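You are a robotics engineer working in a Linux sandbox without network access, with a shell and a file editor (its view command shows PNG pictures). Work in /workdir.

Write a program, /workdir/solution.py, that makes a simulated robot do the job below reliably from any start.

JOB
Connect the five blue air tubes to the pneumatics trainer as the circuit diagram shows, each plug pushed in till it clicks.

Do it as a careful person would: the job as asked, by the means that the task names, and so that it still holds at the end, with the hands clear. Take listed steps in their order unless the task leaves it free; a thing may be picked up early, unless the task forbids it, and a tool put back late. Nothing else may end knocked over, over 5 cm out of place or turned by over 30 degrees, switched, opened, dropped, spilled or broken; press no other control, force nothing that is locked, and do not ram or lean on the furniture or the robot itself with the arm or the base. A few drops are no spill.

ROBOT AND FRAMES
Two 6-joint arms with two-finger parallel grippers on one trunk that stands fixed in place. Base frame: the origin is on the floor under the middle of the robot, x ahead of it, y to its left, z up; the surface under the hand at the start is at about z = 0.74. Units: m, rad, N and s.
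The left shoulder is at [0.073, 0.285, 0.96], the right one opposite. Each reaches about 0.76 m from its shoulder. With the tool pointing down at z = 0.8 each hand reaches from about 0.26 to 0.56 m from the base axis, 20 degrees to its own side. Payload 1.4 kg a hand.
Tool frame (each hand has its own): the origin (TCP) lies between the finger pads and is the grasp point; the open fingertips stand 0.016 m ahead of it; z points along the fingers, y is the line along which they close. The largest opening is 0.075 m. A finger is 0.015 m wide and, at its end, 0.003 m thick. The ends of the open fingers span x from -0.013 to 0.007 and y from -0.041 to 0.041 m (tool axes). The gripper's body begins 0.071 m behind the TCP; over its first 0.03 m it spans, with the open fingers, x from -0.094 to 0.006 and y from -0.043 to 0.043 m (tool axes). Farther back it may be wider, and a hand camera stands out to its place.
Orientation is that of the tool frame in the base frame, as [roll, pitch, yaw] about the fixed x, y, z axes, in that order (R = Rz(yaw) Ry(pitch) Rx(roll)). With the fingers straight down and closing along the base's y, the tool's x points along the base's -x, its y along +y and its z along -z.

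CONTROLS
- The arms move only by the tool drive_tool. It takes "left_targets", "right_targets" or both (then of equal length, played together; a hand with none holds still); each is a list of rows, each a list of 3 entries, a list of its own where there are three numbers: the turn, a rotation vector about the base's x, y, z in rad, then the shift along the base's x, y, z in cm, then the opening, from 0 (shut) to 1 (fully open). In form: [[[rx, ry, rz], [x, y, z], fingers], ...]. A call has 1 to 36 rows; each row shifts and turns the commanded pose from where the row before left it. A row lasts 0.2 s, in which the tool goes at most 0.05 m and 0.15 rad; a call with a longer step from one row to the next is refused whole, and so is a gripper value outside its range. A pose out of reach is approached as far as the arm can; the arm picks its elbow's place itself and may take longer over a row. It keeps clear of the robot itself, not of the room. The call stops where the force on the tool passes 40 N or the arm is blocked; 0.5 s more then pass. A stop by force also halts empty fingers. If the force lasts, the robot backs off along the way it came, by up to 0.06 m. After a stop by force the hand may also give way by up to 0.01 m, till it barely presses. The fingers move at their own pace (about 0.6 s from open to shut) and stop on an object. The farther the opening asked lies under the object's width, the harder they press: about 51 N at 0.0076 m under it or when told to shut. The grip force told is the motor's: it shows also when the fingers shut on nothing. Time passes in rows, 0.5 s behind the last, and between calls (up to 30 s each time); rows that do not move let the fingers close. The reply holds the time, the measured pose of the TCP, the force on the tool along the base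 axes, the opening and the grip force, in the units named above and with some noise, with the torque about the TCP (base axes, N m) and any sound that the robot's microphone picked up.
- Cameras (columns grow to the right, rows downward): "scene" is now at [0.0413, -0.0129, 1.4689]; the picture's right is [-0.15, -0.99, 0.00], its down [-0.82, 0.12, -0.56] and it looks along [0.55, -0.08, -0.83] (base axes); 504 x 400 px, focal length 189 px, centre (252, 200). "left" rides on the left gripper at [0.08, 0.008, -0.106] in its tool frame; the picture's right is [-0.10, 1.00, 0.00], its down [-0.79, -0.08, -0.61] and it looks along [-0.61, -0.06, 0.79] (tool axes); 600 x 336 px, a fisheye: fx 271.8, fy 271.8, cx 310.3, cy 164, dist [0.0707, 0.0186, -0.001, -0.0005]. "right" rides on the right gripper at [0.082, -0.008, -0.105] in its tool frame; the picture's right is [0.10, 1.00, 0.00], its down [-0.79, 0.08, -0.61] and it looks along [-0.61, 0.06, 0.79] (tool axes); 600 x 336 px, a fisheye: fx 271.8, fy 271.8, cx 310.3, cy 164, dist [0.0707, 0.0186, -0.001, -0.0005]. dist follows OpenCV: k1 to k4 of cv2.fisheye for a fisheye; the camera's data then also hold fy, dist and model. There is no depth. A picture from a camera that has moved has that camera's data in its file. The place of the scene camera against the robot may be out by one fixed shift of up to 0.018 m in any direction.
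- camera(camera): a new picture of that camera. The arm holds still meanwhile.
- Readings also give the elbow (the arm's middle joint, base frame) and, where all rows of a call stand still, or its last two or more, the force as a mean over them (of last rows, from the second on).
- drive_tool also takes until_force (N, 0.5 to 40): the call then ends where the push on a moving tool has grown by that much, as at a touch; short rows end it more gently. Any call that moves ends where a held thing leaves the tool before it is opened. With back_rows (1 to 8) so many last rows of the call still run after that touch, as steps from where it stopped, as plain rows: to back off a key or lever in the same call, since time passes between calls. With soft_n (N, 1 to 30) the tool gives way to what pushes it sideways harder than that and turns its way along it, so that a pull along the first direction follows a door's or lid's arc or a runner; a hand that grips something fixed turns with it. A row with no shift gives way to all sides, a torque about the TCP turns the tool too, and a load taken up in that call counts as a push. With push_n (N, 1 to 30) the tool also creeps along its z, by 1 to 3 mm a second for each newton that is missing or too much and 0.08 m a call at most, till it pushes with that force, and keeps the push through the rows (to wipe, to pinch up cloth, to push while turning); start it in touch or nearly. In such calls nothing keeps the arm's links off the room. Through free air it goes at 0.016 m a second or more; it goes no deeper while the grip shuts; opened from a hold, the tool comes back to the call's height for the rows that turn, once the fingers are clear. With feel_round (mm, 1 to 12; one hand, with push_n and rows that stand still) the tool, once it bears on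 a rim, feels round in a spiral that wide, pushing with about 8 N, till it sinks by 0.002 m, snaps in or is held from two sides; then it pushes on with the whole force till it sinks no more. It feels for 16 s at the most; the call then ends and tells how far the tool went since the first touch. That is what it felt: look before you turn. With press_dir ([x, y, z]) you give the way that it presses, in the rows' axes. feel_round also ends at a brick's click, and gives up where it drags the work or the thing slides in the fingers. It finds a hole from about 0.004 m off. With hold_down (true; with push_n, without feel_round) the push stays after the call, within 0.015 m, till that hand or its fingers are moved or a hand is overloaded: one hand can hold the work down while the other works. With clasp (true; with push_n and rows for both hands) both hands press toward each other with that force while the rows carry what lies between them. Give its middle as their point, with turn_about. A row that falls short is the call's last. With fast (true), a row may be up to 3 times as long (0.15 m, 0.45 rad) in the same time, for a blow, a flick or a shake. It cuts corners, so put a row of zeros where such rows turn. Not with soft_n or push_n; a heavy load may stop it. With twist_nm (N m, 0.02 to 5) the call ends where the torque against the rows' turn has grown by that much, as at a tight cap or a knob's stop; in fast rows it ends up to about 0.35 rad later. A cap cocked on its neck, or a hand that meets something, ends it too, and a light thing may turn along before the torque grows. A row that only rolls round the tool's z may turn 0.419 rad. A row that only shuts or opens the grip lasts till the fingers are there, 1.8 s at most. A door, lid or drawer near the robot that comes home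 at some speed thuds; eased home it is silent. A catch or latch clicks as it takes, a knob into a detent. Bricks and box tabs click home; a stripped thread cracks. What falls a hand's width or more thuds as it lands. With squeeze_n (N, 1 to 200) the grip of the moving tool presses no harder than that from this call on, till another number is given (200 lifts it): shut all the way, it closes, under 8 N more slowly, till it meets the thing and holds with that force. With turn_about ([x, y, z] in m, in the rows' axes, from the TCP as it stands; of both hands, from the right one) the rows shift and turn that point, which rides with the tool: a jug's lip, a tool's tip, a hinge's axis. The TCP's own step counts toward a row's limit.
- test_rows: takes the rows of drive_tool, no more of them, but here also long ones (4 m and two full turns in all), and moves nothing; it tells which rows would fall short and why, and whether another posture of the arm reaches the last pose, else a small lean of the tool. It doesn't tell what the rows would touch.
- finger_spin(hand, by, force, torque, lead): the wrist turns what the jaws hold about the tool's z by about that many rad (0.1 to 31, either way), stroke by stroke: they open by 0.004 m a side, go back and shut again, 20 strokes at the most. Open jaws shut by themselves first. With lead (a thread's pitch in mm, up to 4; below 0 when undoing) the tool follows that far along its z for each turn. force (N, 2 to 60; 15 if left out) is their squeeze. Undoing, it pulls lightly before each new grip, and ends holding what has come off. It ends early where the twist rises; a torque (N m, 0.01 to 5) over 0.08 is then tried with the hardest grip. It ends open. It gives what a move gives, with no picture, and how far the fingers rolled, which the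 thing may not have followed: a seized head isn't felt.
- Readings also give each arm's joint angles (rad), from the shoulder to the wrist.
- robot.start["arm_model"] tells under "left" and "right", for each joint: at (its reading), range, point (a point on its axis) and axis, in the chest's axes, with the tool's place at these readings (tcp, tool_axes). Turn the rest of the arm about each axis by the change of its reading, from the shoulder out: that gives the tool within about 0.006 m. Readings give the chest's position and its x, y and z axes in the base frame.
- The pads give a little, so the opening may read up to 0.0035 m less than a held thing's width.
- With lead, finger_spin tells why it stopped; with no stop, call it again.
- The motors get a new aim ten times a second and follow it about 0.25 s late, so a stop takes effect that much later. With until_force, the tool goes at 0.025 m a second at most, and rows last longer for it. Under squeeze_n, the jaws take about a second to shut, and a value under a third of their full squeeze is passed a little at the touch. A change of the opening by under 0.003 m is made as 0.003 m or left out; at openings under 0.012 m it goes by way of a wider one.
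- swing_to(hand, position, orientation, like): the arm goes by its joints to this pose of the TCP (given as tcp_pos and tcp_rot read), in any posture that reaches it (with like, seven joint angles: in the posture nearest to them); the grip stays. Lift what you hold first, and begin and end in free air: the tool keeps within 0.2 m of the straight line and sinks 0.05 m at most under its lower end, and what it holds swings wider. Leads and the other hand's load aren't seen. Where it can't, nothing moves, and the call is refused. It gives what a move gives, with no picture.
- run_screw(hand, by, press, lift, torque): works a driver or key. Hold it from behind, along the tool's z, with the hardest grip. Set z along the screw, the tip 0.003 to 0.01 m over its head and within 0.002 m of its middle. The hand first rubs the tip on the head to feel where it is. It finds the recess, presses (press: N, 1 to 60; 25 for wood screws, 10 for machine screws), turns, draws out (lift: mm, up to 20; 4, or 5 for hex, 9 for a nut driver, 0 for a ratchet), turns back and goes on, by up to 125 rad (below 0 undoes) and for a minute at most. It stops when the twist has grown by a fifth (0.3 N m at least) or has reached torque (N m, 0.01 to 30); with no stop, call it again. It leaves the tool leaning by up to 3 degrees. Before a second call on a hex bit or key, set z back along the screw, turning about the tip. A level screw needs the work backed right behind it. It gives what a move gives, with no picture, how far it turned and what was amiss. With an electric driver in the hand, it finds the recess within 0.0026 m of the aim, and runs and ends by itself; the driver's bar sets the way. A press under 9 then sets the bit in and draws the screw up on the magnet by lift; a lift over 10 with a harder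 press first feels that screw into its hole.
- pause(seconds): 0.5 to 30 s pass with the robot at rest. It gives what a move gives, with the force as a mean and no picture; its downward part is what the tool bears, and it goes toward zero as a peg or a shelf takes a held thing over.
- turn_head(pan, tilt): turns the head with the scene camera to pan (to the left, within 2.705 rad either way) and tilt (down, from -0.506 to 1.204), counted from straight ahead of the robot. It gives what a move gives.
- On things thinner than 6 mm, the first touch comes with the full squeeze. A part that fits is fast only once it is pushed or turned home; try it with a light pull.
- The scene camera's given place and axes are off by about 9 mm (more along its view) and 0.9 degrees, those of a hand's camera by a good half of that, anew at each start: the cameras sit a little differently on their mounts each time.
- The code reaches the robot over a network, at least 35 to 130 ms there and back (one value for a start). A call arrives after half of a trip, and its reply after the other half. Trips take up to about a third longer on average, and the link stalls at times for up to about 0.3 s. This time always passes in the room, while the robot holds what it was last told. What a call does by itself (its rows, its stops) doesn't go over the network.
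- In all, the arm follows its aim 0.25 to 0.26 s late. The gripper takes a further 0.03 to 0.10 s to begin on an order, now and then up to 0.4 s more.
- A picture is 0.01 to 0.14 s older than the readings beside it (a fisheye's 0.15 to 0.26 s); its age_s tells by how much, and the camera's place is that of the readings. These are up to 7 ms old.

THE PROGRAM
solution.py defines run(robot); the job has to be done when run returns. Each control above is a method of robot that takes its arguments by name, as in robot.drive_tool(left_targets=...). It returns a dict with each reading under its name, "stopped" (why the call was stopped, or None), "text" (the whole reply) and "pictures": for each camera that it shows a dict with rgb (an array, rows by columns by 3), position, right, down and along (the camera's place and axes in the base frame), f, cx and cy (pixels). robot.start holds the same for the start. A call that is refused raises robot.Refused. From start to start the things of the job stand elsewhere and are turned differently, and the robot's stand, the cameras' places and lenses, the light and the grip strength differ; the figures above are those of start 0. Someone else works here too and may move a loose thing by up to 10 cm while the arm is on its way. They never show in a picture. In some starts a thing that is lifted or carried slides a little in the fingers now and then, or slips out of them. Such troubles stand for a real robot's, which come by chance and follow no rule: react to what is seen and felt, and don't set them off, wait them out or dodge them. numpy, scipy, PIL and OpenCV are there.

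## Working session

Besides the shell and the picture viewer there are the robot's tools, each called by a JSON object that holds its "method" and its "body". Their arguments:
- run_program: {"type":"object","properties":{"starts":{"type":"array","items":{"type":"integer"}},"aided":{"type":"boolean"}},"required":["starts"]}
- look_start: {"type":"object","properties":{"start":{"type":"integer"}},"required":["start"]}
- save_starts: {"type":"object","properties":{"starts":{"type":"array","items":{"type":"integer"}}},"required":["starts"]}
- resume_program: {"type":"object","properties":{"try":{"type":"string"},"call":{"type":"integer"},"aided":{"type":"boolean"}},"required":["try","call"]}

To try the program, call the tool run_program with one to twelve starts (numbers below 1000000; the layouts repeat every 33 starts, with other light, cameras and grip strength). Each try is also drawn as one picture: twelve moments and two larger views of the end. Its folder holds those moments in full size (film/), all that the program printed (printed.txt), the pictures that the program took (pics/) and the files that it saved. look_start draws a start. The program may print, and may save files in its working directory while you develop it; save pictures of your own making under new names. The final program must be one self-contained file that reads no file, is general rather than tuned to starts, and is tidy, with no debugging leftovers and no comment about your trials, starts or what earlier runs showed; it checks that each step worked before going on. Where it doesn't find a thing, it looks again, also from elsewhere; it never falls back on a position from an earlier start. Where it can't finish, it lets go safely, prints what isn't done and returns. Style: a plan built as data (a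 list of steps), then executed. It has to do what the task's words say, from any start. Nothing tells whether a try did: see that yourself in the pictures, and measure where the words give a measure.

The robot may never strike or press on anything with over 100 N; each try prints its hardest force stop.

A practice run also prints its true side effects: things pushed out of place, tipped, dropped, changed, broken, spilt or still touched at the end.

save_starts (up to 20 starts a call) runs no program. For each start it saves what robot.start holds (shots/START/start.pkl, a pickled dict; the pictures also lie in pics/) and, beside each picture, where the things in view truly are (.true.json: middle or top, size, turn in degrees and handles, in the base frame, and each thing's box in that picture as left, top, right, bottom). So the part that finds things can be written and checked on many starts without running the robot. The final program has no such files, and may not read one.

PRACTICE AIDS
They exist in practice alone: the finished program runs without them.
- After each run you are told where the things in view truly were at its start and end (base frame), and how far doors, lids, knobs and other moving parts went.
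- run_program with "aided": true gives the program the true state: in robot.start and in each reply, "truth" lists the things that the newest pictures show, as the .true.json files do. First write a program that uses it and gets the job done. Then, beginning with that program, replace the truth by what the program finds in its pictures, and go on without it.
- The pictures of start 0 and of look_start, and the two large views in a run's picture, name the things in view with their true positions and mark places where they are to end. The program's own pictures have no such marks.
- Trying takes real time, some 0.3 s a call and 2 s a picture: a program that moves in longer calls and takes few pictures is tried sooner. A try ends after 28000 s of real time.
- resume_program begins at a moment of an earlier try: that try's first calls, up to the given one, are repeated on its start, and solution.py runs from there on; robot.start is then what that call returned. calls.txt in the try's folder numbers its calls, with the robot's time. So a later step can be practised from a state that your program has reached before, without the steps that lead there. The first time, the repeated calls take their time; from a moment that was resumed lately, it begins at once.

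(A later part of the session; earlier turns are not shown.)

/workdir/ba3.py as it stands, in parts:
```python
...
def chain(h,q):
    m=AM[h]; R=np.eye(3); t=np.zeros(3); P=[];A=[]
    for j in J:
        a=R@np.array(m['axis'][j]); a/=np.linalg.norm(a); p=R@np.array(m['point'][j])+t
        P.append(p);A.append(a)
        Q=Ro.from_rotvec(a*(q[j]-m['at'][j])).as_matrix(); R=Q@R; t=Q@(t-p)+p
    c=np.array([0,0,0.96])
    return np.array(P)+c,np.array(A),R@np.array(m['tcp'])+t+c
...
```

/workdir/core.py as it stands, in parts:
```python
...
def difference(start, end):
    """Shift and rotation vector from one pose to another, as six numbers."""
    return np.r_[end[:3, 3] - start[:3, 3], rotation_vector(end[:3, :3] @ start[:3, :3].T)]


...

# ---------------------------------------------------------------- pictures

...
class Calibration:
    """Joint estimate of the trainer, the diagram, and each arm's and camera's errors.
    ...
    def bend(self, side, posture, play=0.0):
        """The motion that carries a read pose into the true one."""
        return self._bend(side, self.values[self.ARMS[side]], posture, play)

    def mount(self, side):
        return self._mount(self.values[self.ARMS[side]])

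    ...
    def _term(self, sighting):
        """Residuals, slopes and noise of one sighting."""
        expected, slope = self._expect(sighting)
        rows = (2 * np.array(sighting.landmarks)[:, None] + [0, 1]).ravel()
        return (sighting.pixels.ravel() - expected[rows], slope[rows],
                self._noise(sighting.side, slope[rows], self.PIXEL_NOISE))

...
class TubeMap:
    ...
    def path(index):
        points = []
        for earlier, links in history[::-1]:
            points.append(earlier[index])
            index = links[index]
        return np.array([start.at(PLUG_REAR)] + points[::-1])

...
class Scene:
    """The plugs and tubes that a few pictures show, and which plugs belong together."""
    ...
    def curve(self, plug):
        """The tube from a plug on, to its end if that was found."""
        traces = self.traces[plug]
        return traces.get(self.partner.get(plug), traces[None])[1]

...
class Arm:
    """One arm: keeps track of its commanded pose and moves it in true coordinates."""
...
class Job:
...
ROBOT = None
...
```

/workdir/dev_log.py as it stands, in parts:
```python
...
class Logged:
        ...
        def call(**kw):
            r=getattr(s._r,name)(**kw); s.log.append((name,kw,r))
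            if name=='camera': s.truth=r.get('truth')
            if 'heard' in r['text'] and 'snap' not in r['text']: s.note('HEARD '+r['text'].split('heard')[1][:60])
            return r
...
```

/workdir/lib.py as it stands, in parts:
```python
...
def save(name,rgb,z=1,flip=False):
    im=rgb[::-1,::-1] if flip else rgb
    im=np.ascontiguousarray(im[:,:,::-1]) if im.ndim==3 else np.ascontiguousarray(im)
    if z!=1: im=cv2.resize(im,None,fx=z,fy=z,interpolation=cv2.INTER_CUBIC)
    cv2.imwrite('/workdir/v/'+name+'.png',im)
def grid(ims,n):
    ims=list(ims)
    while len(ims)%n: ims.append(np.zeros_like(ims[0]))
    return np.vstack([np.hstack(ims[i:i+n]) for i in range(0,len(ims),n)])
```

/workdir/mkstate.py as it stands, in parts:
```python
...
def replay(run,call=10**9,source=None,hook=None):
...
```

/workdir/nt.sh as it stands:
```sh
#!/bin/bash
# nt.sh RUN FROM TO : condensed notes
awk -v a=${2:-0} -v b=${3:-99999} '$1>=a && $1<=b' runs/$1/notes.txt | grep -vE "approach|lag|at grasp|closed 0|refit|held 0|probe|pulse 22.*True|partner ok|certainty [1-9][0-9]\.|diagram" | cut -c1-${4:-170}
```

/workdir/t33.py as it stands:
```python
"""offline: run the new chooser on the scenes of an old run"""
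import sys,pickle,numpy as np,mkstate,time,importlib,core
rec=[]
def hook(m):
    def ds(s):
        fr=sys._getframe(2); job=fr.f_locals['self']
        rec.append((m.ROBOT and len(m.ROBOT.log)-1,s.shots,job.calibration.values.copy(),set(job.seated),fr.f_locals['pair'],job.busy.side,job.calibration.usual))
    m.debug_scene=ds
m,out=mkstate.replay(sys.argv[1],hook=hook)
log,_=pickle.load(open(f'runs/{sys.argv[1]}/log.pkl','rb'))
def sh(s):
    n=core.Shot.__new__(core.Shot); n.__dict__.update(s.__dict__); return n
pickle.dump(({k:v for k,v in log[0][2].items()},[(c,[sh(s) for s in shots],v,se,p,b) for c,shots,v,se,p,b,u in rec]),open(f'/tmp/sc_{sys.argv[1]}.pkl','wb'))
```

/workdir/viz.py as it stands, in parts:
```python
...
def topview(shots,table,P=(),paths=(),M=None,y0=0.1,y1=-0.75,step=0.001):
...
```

```bash
cd /workdir; ./nt.sh 023_start19 40 400 150 | grep -v options; cat > tv.py <<'E'
"""tv.py RUN call... : top views of survey scenes with traces"""
import sys,pickle,types,os,lib,viz,subprocess
from core import *
run=sys.argv[1]
if not os.path.exists(f'/tmp/sc_{run}.pkl'): subprocess.run(['python3','t33.py',run],stdout=subprocess.DEVNULL)
def load(run):
    start,rec=pickle.load(open(f'/tmp/sc_{run}.pkl','rb'))
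    job=Job(types.SimpleNamespace(start=start)); job.calibration=Calibration(np.zeros(3),{a.side:a.chain.usual for a in job.arms}); job.circuit=[(0,1),(2,6),(3,4),(5,8),(7,9)]
    for a in job.arms: a.calibration=job.calibration
    return job,rec
job,rec=load(run); ims=[]
for c,shots,v,se,pair,b in rec:
    if str(c) not in sys.argv[2:] and len(sys.argv)>2: continue
    job.calibration.values=v; job.seated=se; job.busy=job.arms[b=='right']
    scene=Scene(shots,job.calibration,se,[p for p in job.circuit if set(p)<=se])
    im=viz.topview(shots,scene.table,scene.plugs,[scene.curve(p) for p in scene.plugs]); cv2.putText(im,str(c),(5,370),0,0.6,(255,255,0),2); ims.append(im)
    ix={p:i for i,p in enumerate(scene.plugs)}
    print(c,'pairs',[(ix[a],ix[b]) for a,b in scene.partner.items() if ix[a]<ix[b]],{(ix[a],ix[b]):round(float(x),1) for (a,b),x in scene.costs.items() if ix[a]<ix[b]})
lib.save('a',lib.grid(ims,2),1)
E
sed -i "s/fr.f_locals\['pair'\]/fr.f_locals.get('pair')/" t33.py; export OMP_NUM_THREADS=1 OPENBLAS_NUM_THREADS=1; (python3 t33.py 023_start19 & python3 t33.py 023_start25; wait; python3 t33.py 023_start3) >/dev/null;  python3 tv.py 023_start25 296; cp v/a.png v/b.png; python3 tv.py 023_start19 45 $(grep GRASP runs/023_start19/notes.txt | awk '$1>200 && $1<340 {print $1}')
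```

```text
45 GRASP (0, 1) left 1 [-0.124 -0.128  0.006] 0.7753 0.45 -0.01 0.03 0.1451 None
82 GRASP (0, 1) left 0 [-0.043  0.026  0.006] 0.2984 0.45 -0.01 0.03 0.0 None
117 GRASP (3, 4) left 3 [-0.078 -0.218  0.006] -0.3804 0.45 -0.01 0.03 0.1442 None
153 GRASP (3, 4) right 4 [-0.163 -0.336  0.006] -1.1691 0.45 -0.014 0.03 1.4579 None
191 GRASP (2, 6) right 6 [-0.027 -0.348  0.006] 0.0986 0.45 -0.01 0.03 1.53 None
214 pulse 22 [3.1 0.1 0. ] False
215 stopped right stopped in row 9 (right hand): the arm was blocked; the commanded pose is now the measured one
215 pulse 26 [5.5 0.1 0.1] True
219 resync True [-7.   3.8 -2.5  4.2 30.   3.5]
227 GRASP (2, 6) left None [-0.131 -0.269  0.005] -2.647 0.0 -0.0 0.019 1.6459 [-0.05   0.002  0.004 -0.    -0.     0.554]
240 closed on tube 0.0053
256 GRASP (2, 6) right 2 [-0.137 -0.2    0.005] 1.0518 0.45 -0.01 0.03 0.0 None
292 GRASP (5, 8) right 5 [-0.139 -0.491  0.007] -0.9006 0.45 -0.01 0.03 1.3024 None
332 GRASP (5, 8) right 8 [-0.217 -0.482  0.008] -1.486 0.45 -0.01 0.03 0.0 None
362 pulse 22 [ 0.1 -0.9  0.2] False
396 pulse 22 [0.1 0.5 0.3] False
296 pairs [(4, 5), (6, 9), (7, 8), (1, 3), (0, 2)] {(0, 1): 43.8, (0, 2): 42.2, (1, 2): 46.7, (1, 3): 45.7}
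45 pairs [(7, 8), (6, 9), (2, 4), (1, 5), (0, 3)] {(0, 1): 44.3, (0, 2): 44.8, (0, 3): 8.7, (1, 2): 43.8, (1, 4): 43.9, (1, 5): 8.2, (2, 4): 20.2, (2, 5): 45.7, (3, 5): 30.6, (4, 5): 44.9, (4, 9): 43.8, (5, 6): 47.1, (5, 9): 46.6, (6, 8): 47.3, (6, 9): 15.5, (7, 8): 16.1, (8, 9): 46.4}
227 pairs [(4, 5), (6, 7), (3, 8), (0, 1)] {(0, 1): 8.8, (0, 2): 46.6, (3, 8): 9.5}
256 pairs [(5, 6), (7, 8), (3, 4), (1, 2), (0, 9)] {(0, 9): 9.7, (1, 2): 8.6, (3, 4): 43.8}
292 pairs [(3, 4), (5, 8), (6, 7), (1, 2)] {(0, 1): 46.6, (1, 2): 8.9}
332 pairs [(2, 3), (4, 8), (5, 6), (1, 7)] {(0, 1): 47.9, (1, 7): 8.8}
```

View /workdir/v/a.png

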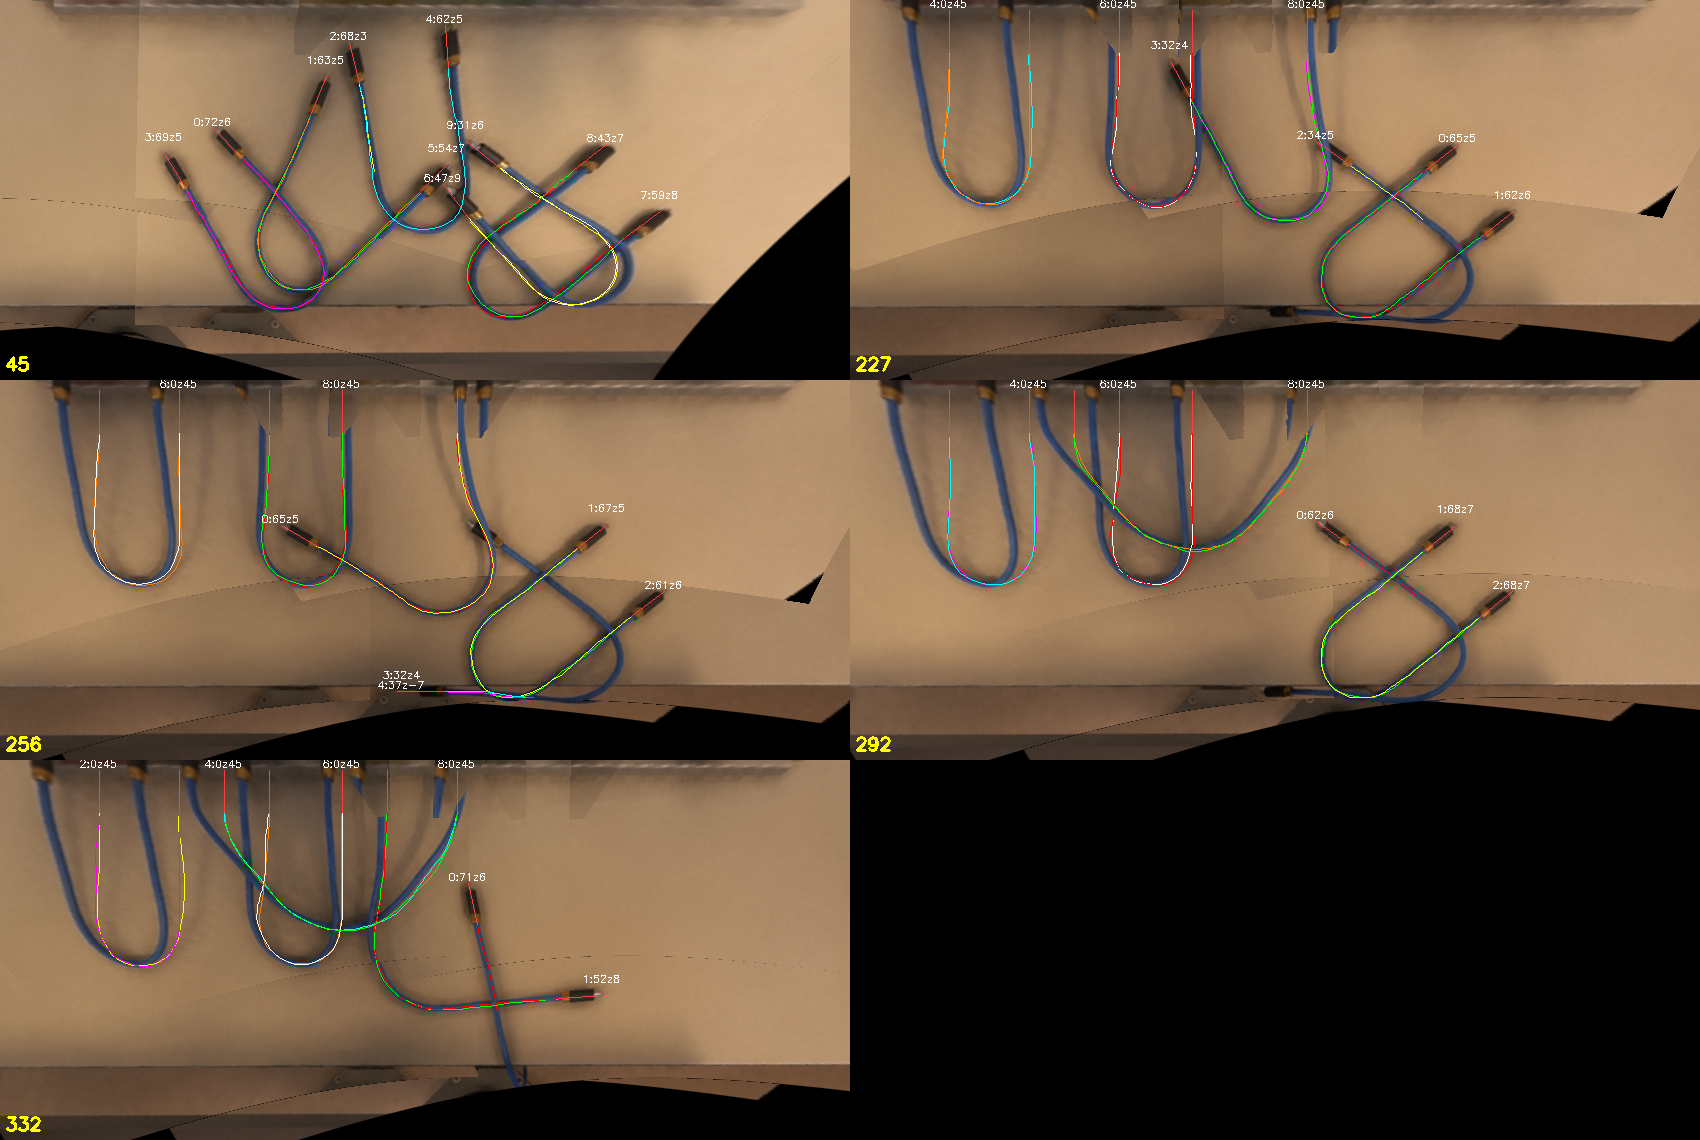

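View /workdir/v/b.png

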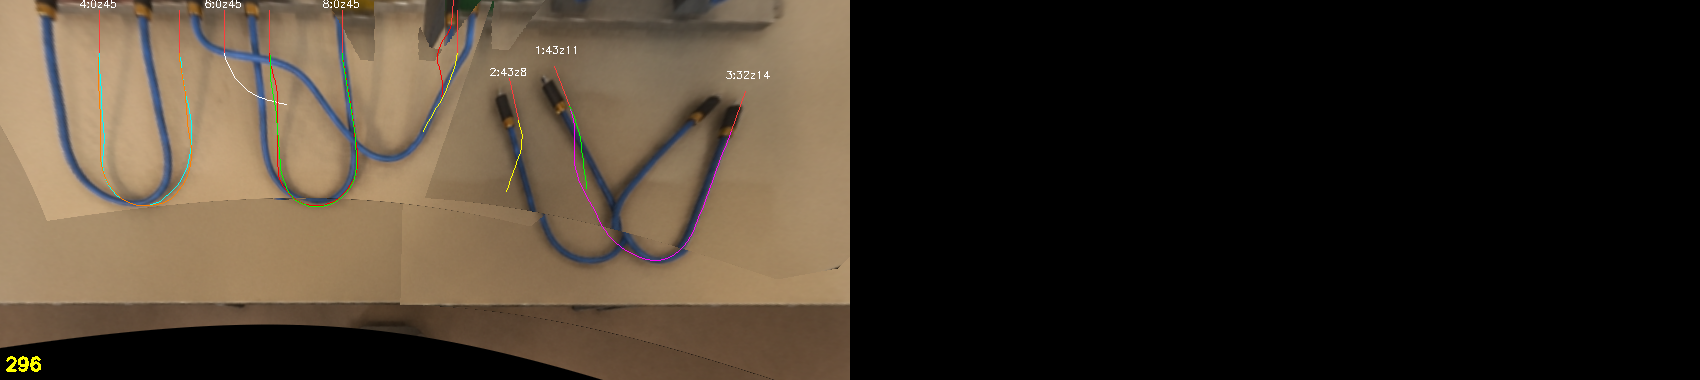

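```bash
cd /workdir; cat > t35.py <<'E'
import sys,pickle,numpy as np,mkstate
rows=[]
def hook(m):
    old=m.Arm.look
    def look(self,wanted,holding=False):
        s=old(self,wanted,holding)
        c=self.calibration
        res=np.abs(c._term(s)[0]).max() if s.landmarks else 0
        nop=c.bend(s.side,s.posture)@s.shot.read_frame@c.mount(s.side)
        d=m.difference(nop,s.shot.frame)
        rows.append((len(m.ROBOT.log)-1,self.side,s.landmarks,res,self.play*1e3,self.angles,m.ROBOT.log[-1][2]['pictures'][self.side].get('age_s'),(self.command-self.read)[:3,3]*1e3))
        return s
    m.Arm.look=look
m,out=mkstate.replay(sys.argv[1],int(sys.argv[3]),hook=hook)
np.set_printoptions(linewidth=220,precision=1,suppress=True)
for r in rows:
    if r[0]>=int(sys.argv[2]): print(*r[:3],'%.1f'%r[3],r[4],r[5].round(2).tolist(),*r[6:])
E
python3 t35.py 023_start25 222 345; python3 - <<'E'
import pickle
log,_=pickle.load(open('runs/023_start25/log.pkl','rb'))
for i in range(289,299):
    n,k,r=log[i]; print(i,n,len(k.get('left_targets',[])),r.get('clock'),r.get('left_tcp_pos'),r.get('left_joint angles'),list(r.keys())[:4] if n=='camera' else '', {a:b for a,b in r['pictures']['left'].items() if a in('position',)} if n=='camera' else '')
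E
```

```text
seated 7 calls 346
226 left [np.int64(6), np.int64(8), np.int64(5), np.int64(7)] 1.4 [-3.   0.2  0.2  0.8  1.7  0.5] [0.21, 0.64, 1.28, 1.29, 1.59, 0.24] 0.25 [-1.3  2.   4.1]
228 left [np.int64(6), np.int64(7), np.int64(8)] 2.3 [-8.  -0.2 -0.2 -1.1 -0.4  1.8] [0.22, 0.3, 1.78, 1.24, 1.56, 0.24] 0.243 [0.5 3.  2.8]
230 left [np.int64(5), np.int64(9)] 1.1 [-3.4 -0.   0.  -0.1  0.7  0.5] [0.64, 0.56, 1.4, 1.34, 1.52, 0.65] 0.233 [-1.8  2.7  3. ]
232 left [np.int64(5), np.int64(7), np.int64(8)] 1.0 [ 0.5 -0.4 -0.4 -1.8 -1.  -0.3] [0.49, 0.87, 0.87, 1.47, 1.58, 0.52] 0.226 [-2.   7.2 -0.5]
234 left [np.int64(6), np.int64(8), np.int64(7), np.int64(5)] 1.0 [ 1.6  0.3  0.2  0.8  0.1 -0.3] [0.36, 0.95, 1.18, 1.08, 1.58, 0.64] 0.234 [-1.4  5.8 -1.2]
250 left [np.int64(5), np.int64(8), np.int64(6), np.int64(7)] 0.8 [ 2.5 -0.  -0.  -0.1 -0.5 -0.4] [0.22, 0.65, 1.27, 1.3, 1.58, 0.24] 0.243 [-0.9  4.7  4.3]
252 left [np.int64(6), np.int64(7), np.int64(8), np.int64(9)] 0.3 [-0.4 -0.  -0.  -0.1 -0.1  0.1] [0.21, 0.31, 1.76, 1.24, 1.57, 0.24] 0.232 [-3.3  2.3  3.2]
254 left [np.int64(5)] 0.6 [-0.8 -0.1 -0.1 -0.5  0.5 -0.2] [0.64, 0.55, 1.4, 1.34, 1.53, 0.65] 0.246 [0.2 2.5 1.6]
256 left [] 0.0 [0. 0. 0. 0. 0. 0.] [0.49, 0.86, 0.88, 1.47, 1.58, 0.52] 0.239 [-0.6  6.  -2.3]
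258 left [np.int64(8), np.int64(6), np.int64(5), np.int64(7)] 1.9 [ 3.  -0.5 -0.5 -1.8 -1.1  0.3] [0.35, 0.84, 1.39, 0.66, 1.67, 0.29] 0.235 [-0.2  5.5  0.2]
273 left [np.int64(5), np.int64(9), np.int64(8), np.int64(6)] 3.0 [-6.3  0.1  0.6  1.7  1.3  1. ] [0.71, 0.8, 1.35, 0.83, 1.81, 0.71] 0.251 [-4.9 -5.3  1.6]
278 left [np.int64(9), np.int64(8), np.int64(7), np.int64(5)] 1.2 [ 0.7 -0.3  0.  -0.1 -0.5 -0.3] [0.64, 1.06, 0.99, 0.8, 1.85, 0.61] 0.248 [0.9 0.9 2.4]
290 left [] 0.0 [0. 0. 0. 0. 0. 0.] [0.52, 0.92, 0.81, 1.49, 1.59, 0.55] 0.241 [-0.6  4.7  5.3]
292 left [] 0.0 [0. 0. 0. 0. 0. 0.] [0.58, 0.51, 1.48, 1.32, 1.54, 0.61] 0.234 [-0.2  0.7  3.6]
294 left [np.int64(7), np.int64(9)] 0.8 [-1.1  0.2  0.2  0.8 -0.1  0.5] [0.78, 0.74, 1.08, 1.41, 1.57, 0.81] 0.223 [-0.7  3.3  1.4]
296 left [] 0.0 [0. 0. 0. 0. 0. 0.] [0.66, 0.97, 0.66, 1.5, 1.63, 0.69] 0.229 [-3.1  3.8 -2.5]
299 right [np.int64(8), np.int64(5)] 0.9 [-2.7  0.   0.1  0.3  0.8  0.5] [0.43, 0.46, 1.62, 0.99, 1.56, 0.44] 0.192 [ 1.6 -0.5  0.3]
301 right [np.int64(9), np.int64(8)] 0.8 [-1.2 -0.1 -0.  -0.2  1.4 -0.6] [0.71, 0.77, 1.1, 1.18, 1.56, 0.72] 0.193 [-0.8 -0.4 -0.7]
303 right [np.int64(9), np.int64(7), np.int64(8)] 1.1 [ 3.  -0.1 -0.3 -0.7 -0.5 -0.6] [0.59, 0.62, 1.75, 0.34, 1.69, 0.36] 0.197 [ 0.1 -2.1 -2.6]
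315 right [np.int64(9), np.int64(5)] 1.2 [ 3.3  0.1 -0.1  0.2 -1.  -0.8] [0.52, 0.44, 1.94, 0.42, 1.7, 0.51] 0.181 [ 2.2 -2.8  2. ]
320 right [np.int64(9), np.int64(5), np.int64(7)] 1.5 [ 2.9 -0.2 -0.2 -0.8 -0.3 -0.1] [0.43, 0.66, 1.7, 0.29, 1.74, 0.42] 0.191 [ 1.2 -0.5 -1.9]
334 right [np.int64(9), np.int64(5)] 1.5 [-3.2  0.1  0.2  0.8  1.4  0.5] [0.46, 0.64, 1.25, 1.18, 1.57, 0.49] 0.19 [ 1.6  1.8 -0.7]
336 right [np.int64(5)] 0.8 [-2.4 -0.   0.   0.1  0.3  0.6] [0.54, 0.31, 1.73, 1.12, 1.51, 0.55] 0.186 [1.4 4.4 2.4]
338 right [np.int64(5), np.int64(9)] 1.0 [-2.1 -0.1 -0.1 -0.6  1.4 -1. ] [0.87, 0.77, 1.0, 1.35, 1.48, 0.88] 0.19 [-0.1  1.4 -0.3]
340 right [np.int64(9)] 0.8 [ 0.9  0.  -0.1 -0.3 -1.4  0.2] [0.68, 0.86, 0.85, 1.31, 1.58, 0.69] 0.183 [ 0.8 -0.8 -1.4]
342 right [np.int64(9), np.int64(7)] 1.7 [ 3.1 -0.2 -0.2 -0.9 -1.  -0.2] [0.23, 0.52, 1.98, 0.19, 1.79, 0.55] 0.177 [-0.9 -1.6 -0.6]
289 drive_tool 5 346.8 [0.4205, 0.0743, 0.9045] [0.515, 0.918, 0.0, 0.81, 1.492, 1.593, 0.546]  
290 camera 0 None None None ['stopped', 'text', 'taken', 'truth'] {'position': array([0.3468, 0.0739, 1.016 ])}
291 drive_tool 5 348.6 [0.3115, 0.0994, 0.9157] [0.578, 0.506, 0.0, 1.485, 1.318, 1.539, 0.606]  
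292 camera 0 None None None ['stopped', 'text', 'taken', 'truth'] {'position': array([0.2498, 0.0978, 1.0333])}
293 drive_tool 4 350.2 [0.3202, -0.0042, 0.9173] [0.782, 0.737, 0.0, 1.08, 1.41, 1.566, 0.808]  
294 camera 0 None None None ['stopped', 'text', 'taken', 'truth'] {'position': array([ 0.2473, -0.0046,  1.0289])}
295 drive_tool 4 351.9 [0.4083, 0.0089, 0.9114] [0.658, 0.97, 0.0, 0.663, 1.503, 1.634, 0.686]  
296 camera 0 None None None ['stopped', 'text', 'taken', 'truth'] {'position': array([0.3239, 0.0096, 1.0143])}
297 drive_tool 14 360.8 [0.2698, 0.4103, 0.9982] [-0.405, 0.091, 0.0, 1.676, 1.456, 1.587, -0.379]  
298 drive_tool 0 363.5 [0.2694, 0.4106, 0.9984] [-0.407, 0.089, 0.0, 1.676, 1.456, 1.587, -0.379]  
```

```bash
cd /workdir; ls; wc -l src/*; cat build.sh; cat src/0_base.py
```

```text
am1.py
ba.py
ba2.py
ba3.py
body.py
body_push.py
build.sh
core.py
dev_cal.py
dev_log.py
dev_resume.py
dev_run.py
dev_x1.py
head.py
held.py
lib.py
mkstate.py
nt.sh
pics
replay.py
runs
shots
showpics.py
solution.py
src
src_022
start0
state.pkl
stats.py
t1.py
t10.py
t11.py
t12.py
t13.py
t14.py
t15.py
t16.py
t17.py
t18.py
t19.py
t2.py
t20.py
t21.py
t22.py
t23.py
t24.py
t25.py
t26.py
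t27.py
t28.py
t29.py
t3.py
t30.py
t31.py
t32.py
t33.py
t34.py
t35.py
t4.py
t5.py
t6.py
t7.py
t8.py
t9.py
tv.py
v
viz.py
  273 src/0_base.py
  322 src/1_calib.py
  330 src/2_plugs.py
  164 src/3_arm.py
  118 src/4_grasp.py
  415 src/5_job.py
   25 src/9_debug.py
 1647 total
#!/bin/bash
# ./build.sh [dev files...] : core.py = src/*.py ; solution.py = core + dev files
cd /workdir; cat src/[0-9]_*.py > core.py; cat core.py "$@" > solution.py
"""Connect five air tubes to a pneumatics trainer as its circuit diagram shows.

The hand cameras are first calibrated on the trainer's ports, which also
locates the trainer.  The diagram is read and turned into a list of steps.
Each step finds a plug, takes it, measures how it sits in the fingers and
pushes it into its port until the click is heard.

Poses are 4 x 4 matrices in the base frame; units are m, rad and N.  A "read"
pose is what the motors report, a "true" pose is the calibrated one.
"""
import itertools
from dataclasses import dataclass, field

import cv2
import numpy as np

TABLE_HEIGHT = 0.74

# The trainer's frame: origin in the mouth of the air port, x into the ports, z up.
PORT_NAMES = ("air", "valve 1", "valve 2", "valve 4", "yellow IN", "yellow OUT",
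              "green IN", "green OUT", "cylinder A", "cylinder B")
PORT_COLOURS = ("red", "grey", "grey", "grey", "yellow", "yellow", "green", "green", "grey", "grey")
PORT_Y = -np.array([0, 0.080, 0.125, 0.170, 0.2427, 0.2877, 0.3577, 0.4027, 0.4732, 0.5972])
PORTS = np.column_stack([0 * PORT_Y, PORT_Y, 0 * PORT_Y])
PORT_HEIGHT = 0.045
SIDE_ROOM = 0.18

# The diagram repeats the row of ports, smaller, on a board that leans back.
DIAGRAM_SCALE = 0.6015
DIAGRAM_LEAN = np.radians(30)
DOTS = DIAGRAM_SCALE * (PORTS - (PORTS[0] + PORTS[-1]) / 2)

# A plug along its axis, from its middle toward its tip.
PLUG_RADIUS, COLLAR_RADIUS = 0.006, 0.0055
PLUG_REAR, COLLAR, COLLAR_END, BODY_END, PLUG_TIP = -0.021, -0.0165, -0.012, 0.012, 0.021
TUBE_RADIUS = 0.003
TUBE_LENGTH = 0.364
TUBE_SPAN = 0.087
SEATED = -0.012

FULL_OPENING = 0.075
FINGERTIP = np.array([0.005, 0.0398, 0.016])
FINGER_OUTLINE = np.array([[0.0055, 0.0454, -0.0114], [0.0055, 0.0407, 0.016],
                           [0.005, 0.0379, 0.016], [-0.0055, 0.0379, 0.016],
                           [-0.0125, 0.0379, 0.0085], [-0.0135, 0.0379, -0.0114]])
HAND_OUTLINE = np.array([[-0.094, -0.06, -0.09], [-0.094, 0.06, -0.09], [0, -0.06, -0.09],
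                         [0, 0.06, -0.09], [0.1, -0.025, -0.11], [0.1, 0.025, -0.11]])

X_AXIS, Y_AXIS, Z_AXIS = np.eye(3)


class Trouble(Exception):
    """A step did not work out."""


# ---------------------------------------------------------------- geometry

def unit(vector):
    return vector / np.linalg.norm(vector, axis=-1, keepdims=True)


def rotation(vector):
    return cv2.Rodrigues(np.array(vector, float))[0]


def rotation_vector(matrix):
    return cv2.Rodrigues(np.array(matrix, float))[0].ravel()


def orthonormal(matrix):
    left, _, right = np.linalg.svd(np.array(matrix, float))
    return left @ right


def pose(position=(0, 0, 0), turn=np.eye(3)):
    result = np.eye(4)
    result[:3, :3], result[:3, 3] = turn, position
    return result


def inverse(frame):
    return pose(-frame[:3, :3].T @ frame[:3, 3], frame[:3, :3].T)


def apply(frame, points):
    return np.asarray(points) @ frame[:3, :3].T + frame[:3, 3]


def shifted(frame, offset):
    return pose(offset) @ frame


def turn_about(point, vector):
    turn = rotation(vector)
    return pose(point - turn @ point, turn)


def difference(start, end):
    """Shift and rotation vector from one pose to another, as six numbers."""
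    return np.r_[end[:3, 3] - start[:3, 3], rotation_vector(end[:3, :3] @ start[:3, :3].T)]


def advanced(frame, step):
    return pose(frame[:3, 3] + step[:3], rotation(step[3:]) @ frame[:3, :3])


def hand_pose(position, tilt, yaw=0.0):
    """Fingers down, then tilted so that they point ahead along the given yaw."""
    return pose(position, rotation(yaw * Z_AXIS) @ rotation((np.pi - tilt) * Y_AXIS))


def direction(yaw, pitch=0.0):
    return np.stack([np.cos(yaw) * np.cos(pitch), np.sin(yaw) * np.cos(pitch),
                     np.sin(pitch) + 0 * yaw], axis=-1)


def wrapped(angle):
    return (angle + np.pi) % (2 * np.pi) - np.pi


def jacobian(function, values, step=1e-5):
    base = function(values)
    columns = [(function(values + delta) - base) / step for delta in step * np.eye(len(values))]
    return base, np.column_stack(columns)


@dataclass
class Posture:
    """Where the joints are, roughly what gravity puts on them, and how they shift the tool."""
    points: np.ndarray
    axes: np.ndarray
    torques: np.ndarray
    levers: np.ndarray


class Chain:
    """Kinematics of one arm."""

    def __init__(self, model, chest):
        self.live = [j for j, axis in enumerate(model["axis"]) if np.any(axis)]
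        self.zero = np.array(model["at"])[self.live]
        self.limits = np.array(model["range"])[self.live]
        self.points = apply(chest, np.array(model["point"])[self.live])
        self.axes = unit(np.array(model["axis"])[self.live] @ chest[:3, :3].T)
        self.tool = chest @ pose(model["tcp"], orthonormal(model["tool_axes"]).T)
        usual = hand_pose([0.4, 0.3 * np.sign(self.points[0, 1]), 0.85], 0.0)
        self.usual = self.posture(self.solve(usual)[0])

    def forward(self, angles):
        """The tool's pose, and a point on and the axis of every joint."""
        motion, points, axes = np.eye(4), [], []
        for point, axis, angle in zip(self.points, self.axes, angles - self.zero):
            points.append(apply(motion, point))
            axes.append(motion[:3, :3] @ axis)
            motion = motion @ turn_about(point, axis * angle)
        return motion @ self.tool, np.array(points), np.array(axes)

    def jacobian(self, angles, point):
        _, points, axes = self.forward(angles)
        return np.vstack([np.cross(axes, point - points).T, axes.T])

    def solve(self, target):
        """Joint angles for a pose, and how far the tool then stays from it."""
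        angles = self.zero.copy()
        now, wanted = (frame[:3, 3] - self.points[0] for frame in (self.tool, target))
        angles[0] += self.axes[0, 2] * wrapped(np.arctan2(wanted[1], wanted[0])
                                               - np.arctan2(now[1], now[0]))
        weights = np.repeat([1, 0.2], 3)
        for _ in range(30):
            tool, points, axes = self.forward(angles)
            error = weights * difference(tool, target)
            if np.linalg.norm(error) < 2e-5:
                break
            slope = weights[:, None] * np.vstack([np.cross(axes, tool[:3, 3] - points).T, axes.T])
            step = np.linalg.solve(slope.T @ slope + 1e-4 * np.eye(6), slope.T @ error)
            angles = np.clip(angles + step / max(1, abs(step).max() / 0.5), *self.limits.T)
        return angles, np.linalg.norm(error)

    def posture(self, angles):
        tool, points, axes = self.forward(angles)
        centres = np.array([points[1:3].mean(0), points[2:4].mean(0), points[4], points[5],
                            apply(tool, [-0.03, 0, -0.09])])
        weights = -9.81 * np.outer([1.2, 1.0, 0.45, 0.4, 0.7], Z_AXIS)
        torques = [axes[j] @ np.cross(centres - points[j], weights)[max(j - 1, 0):].sum(0)
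                   for j in range(6)]
        return Posture(points, axes, np.array(torques), np.cross(axes, tool[:3, 3] - points).T)


# ---------------------------------------------------------------- pictures

class Shot:
    """A picture with its lens; `frame` is the best known pose of the camera."""

    def __init__(self, picture):
        self.rgb = np.asarray(picture["rgb"], np.float32)
        self.centre = np.array([picture["cx"], picture["cy"]])
        self.focal = np.array([picture["f"], picture.get("fy", picture["f"])])
        self.distortion = picture["dist"] if picture.get("model") == "fisheye" else None
        axes = orthonormal([picture["right"], picture["down"], picture["along"]]).T
        self.read_frame = self.frame = pose(picture["position"], axes)

    def pixels(self, points, frame=None):
        x, y, z = np.moveaxis(apply(inverse(self.frame if frame is None else frame), points), -1, 0)
        if self.distortion is None:
            scale = 1 / np.maximum(z, 1e-3)
        else:
            radius = np.hypot(x, y) + 1e-12
            scale = self._bent(np.arctan2(radius, z)) / radius
        return self.centre + self.focal * np.stack([x * scale, y * scale], axis=-1)

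    def _bent(self, angle):
        return angle * np.polyval(np.r_[self.distortion[::-1], 1], angle ** 2)

    def rays(self, pixels):
        flat = (np.asarray(pixels) - self.centre) / self.focal
        radius = np.linalg.norm(flat, axis=-1, keepdims=True) + 1e-12
        angle = np.arctan(radius)
        if self.distortion is not None:
            angles = np.linspace(0, 1.6, 800)
            angle = np.interp(radius, self._bent(angles), angles)
        local = np.concatenate([flat / radius * np.sin(angle), np.cos(angle)], axis=-1)
        return local @ self.frame[:3, :3].T

    def sample(self, image, points, outside=0.0):
        return sample(image, self.pixels(points), outside)


def sample(image, pixels, outside=0.0):
    """Bilinear samples of an image at an array of (column, row) places."""
    flat = np.asarray(pixels, np.float32).reshape(-1, 2)
    padded = np.vstack([flat, np.zeros((1024 - len(flat) % 1024, 2), np.float32)])
    values = cv2.remap(image, padded.reshape(-1, 1024, 2), None, cv2.INTER_LINEAR,
                       borderValue=(outside,) * 4)
    values = values.reshape((len(padded),) + image.shape[2:])[:len(flat)]
    return values.reshape(np.shape(pixels)[:-1] + image.shape[2:])


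def plane_grid(frame, rows, columns, step):
    """Points of a frame's xy plane: x runs with the rows, y with the columns."""
    x, y = np.meshgrid(np.arange(*rows, step), np.arange(*columns, step), indexing="ij")
    return apply(frame, np.stack([x, y, 0 * x], axis=-1))


def blurred(image, sigma):
    return cv2.GaussianBlur(image, (0, 0), sigma)


def blueness(rgb):
    return (rgb[..., 2] - rgb[..., 0]) / (rgb.sum(-1) + 30)


def ring_samples(image, radius, count=8):
    """The image as seen from `count` places on a circle about each pixel."""
    size = image.shape[::-1]
    return np.array([cv2.warpAffine(image, np.c_[np.eye(2), radius * direction(angle)[:2]], size,
                                    borderMode=cv2.BORDER_REPLICATE)
                     for angle in np.arange(count) * 2 * np.pi / count])


def peaks(image, allowed, spacing):
    """Local maxima as (column, row) with sub-pixel precision, the highest first."""
    top = (image >= cv2.dilate(image, np.ones((spacing, spacing), np.uint8))) & allowed
    rows, columns = np.add(np.nonzero(top[1:-1, 1:-1]), 1)
    middle = image[rows, columns]

    def vertex(before, after):
        return 0.5 * (before - after) / np.minimum(before - 2 * middle + after, -1e-9)

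    places = np.column_stack([columns + vertex(image[rows, columns - 1], image[rows, columns + 1]),
                              rows + vertex(image[rows - 1, columns], image[rows + 1, columns])])
    return places[np.argsort(-middle)]
```

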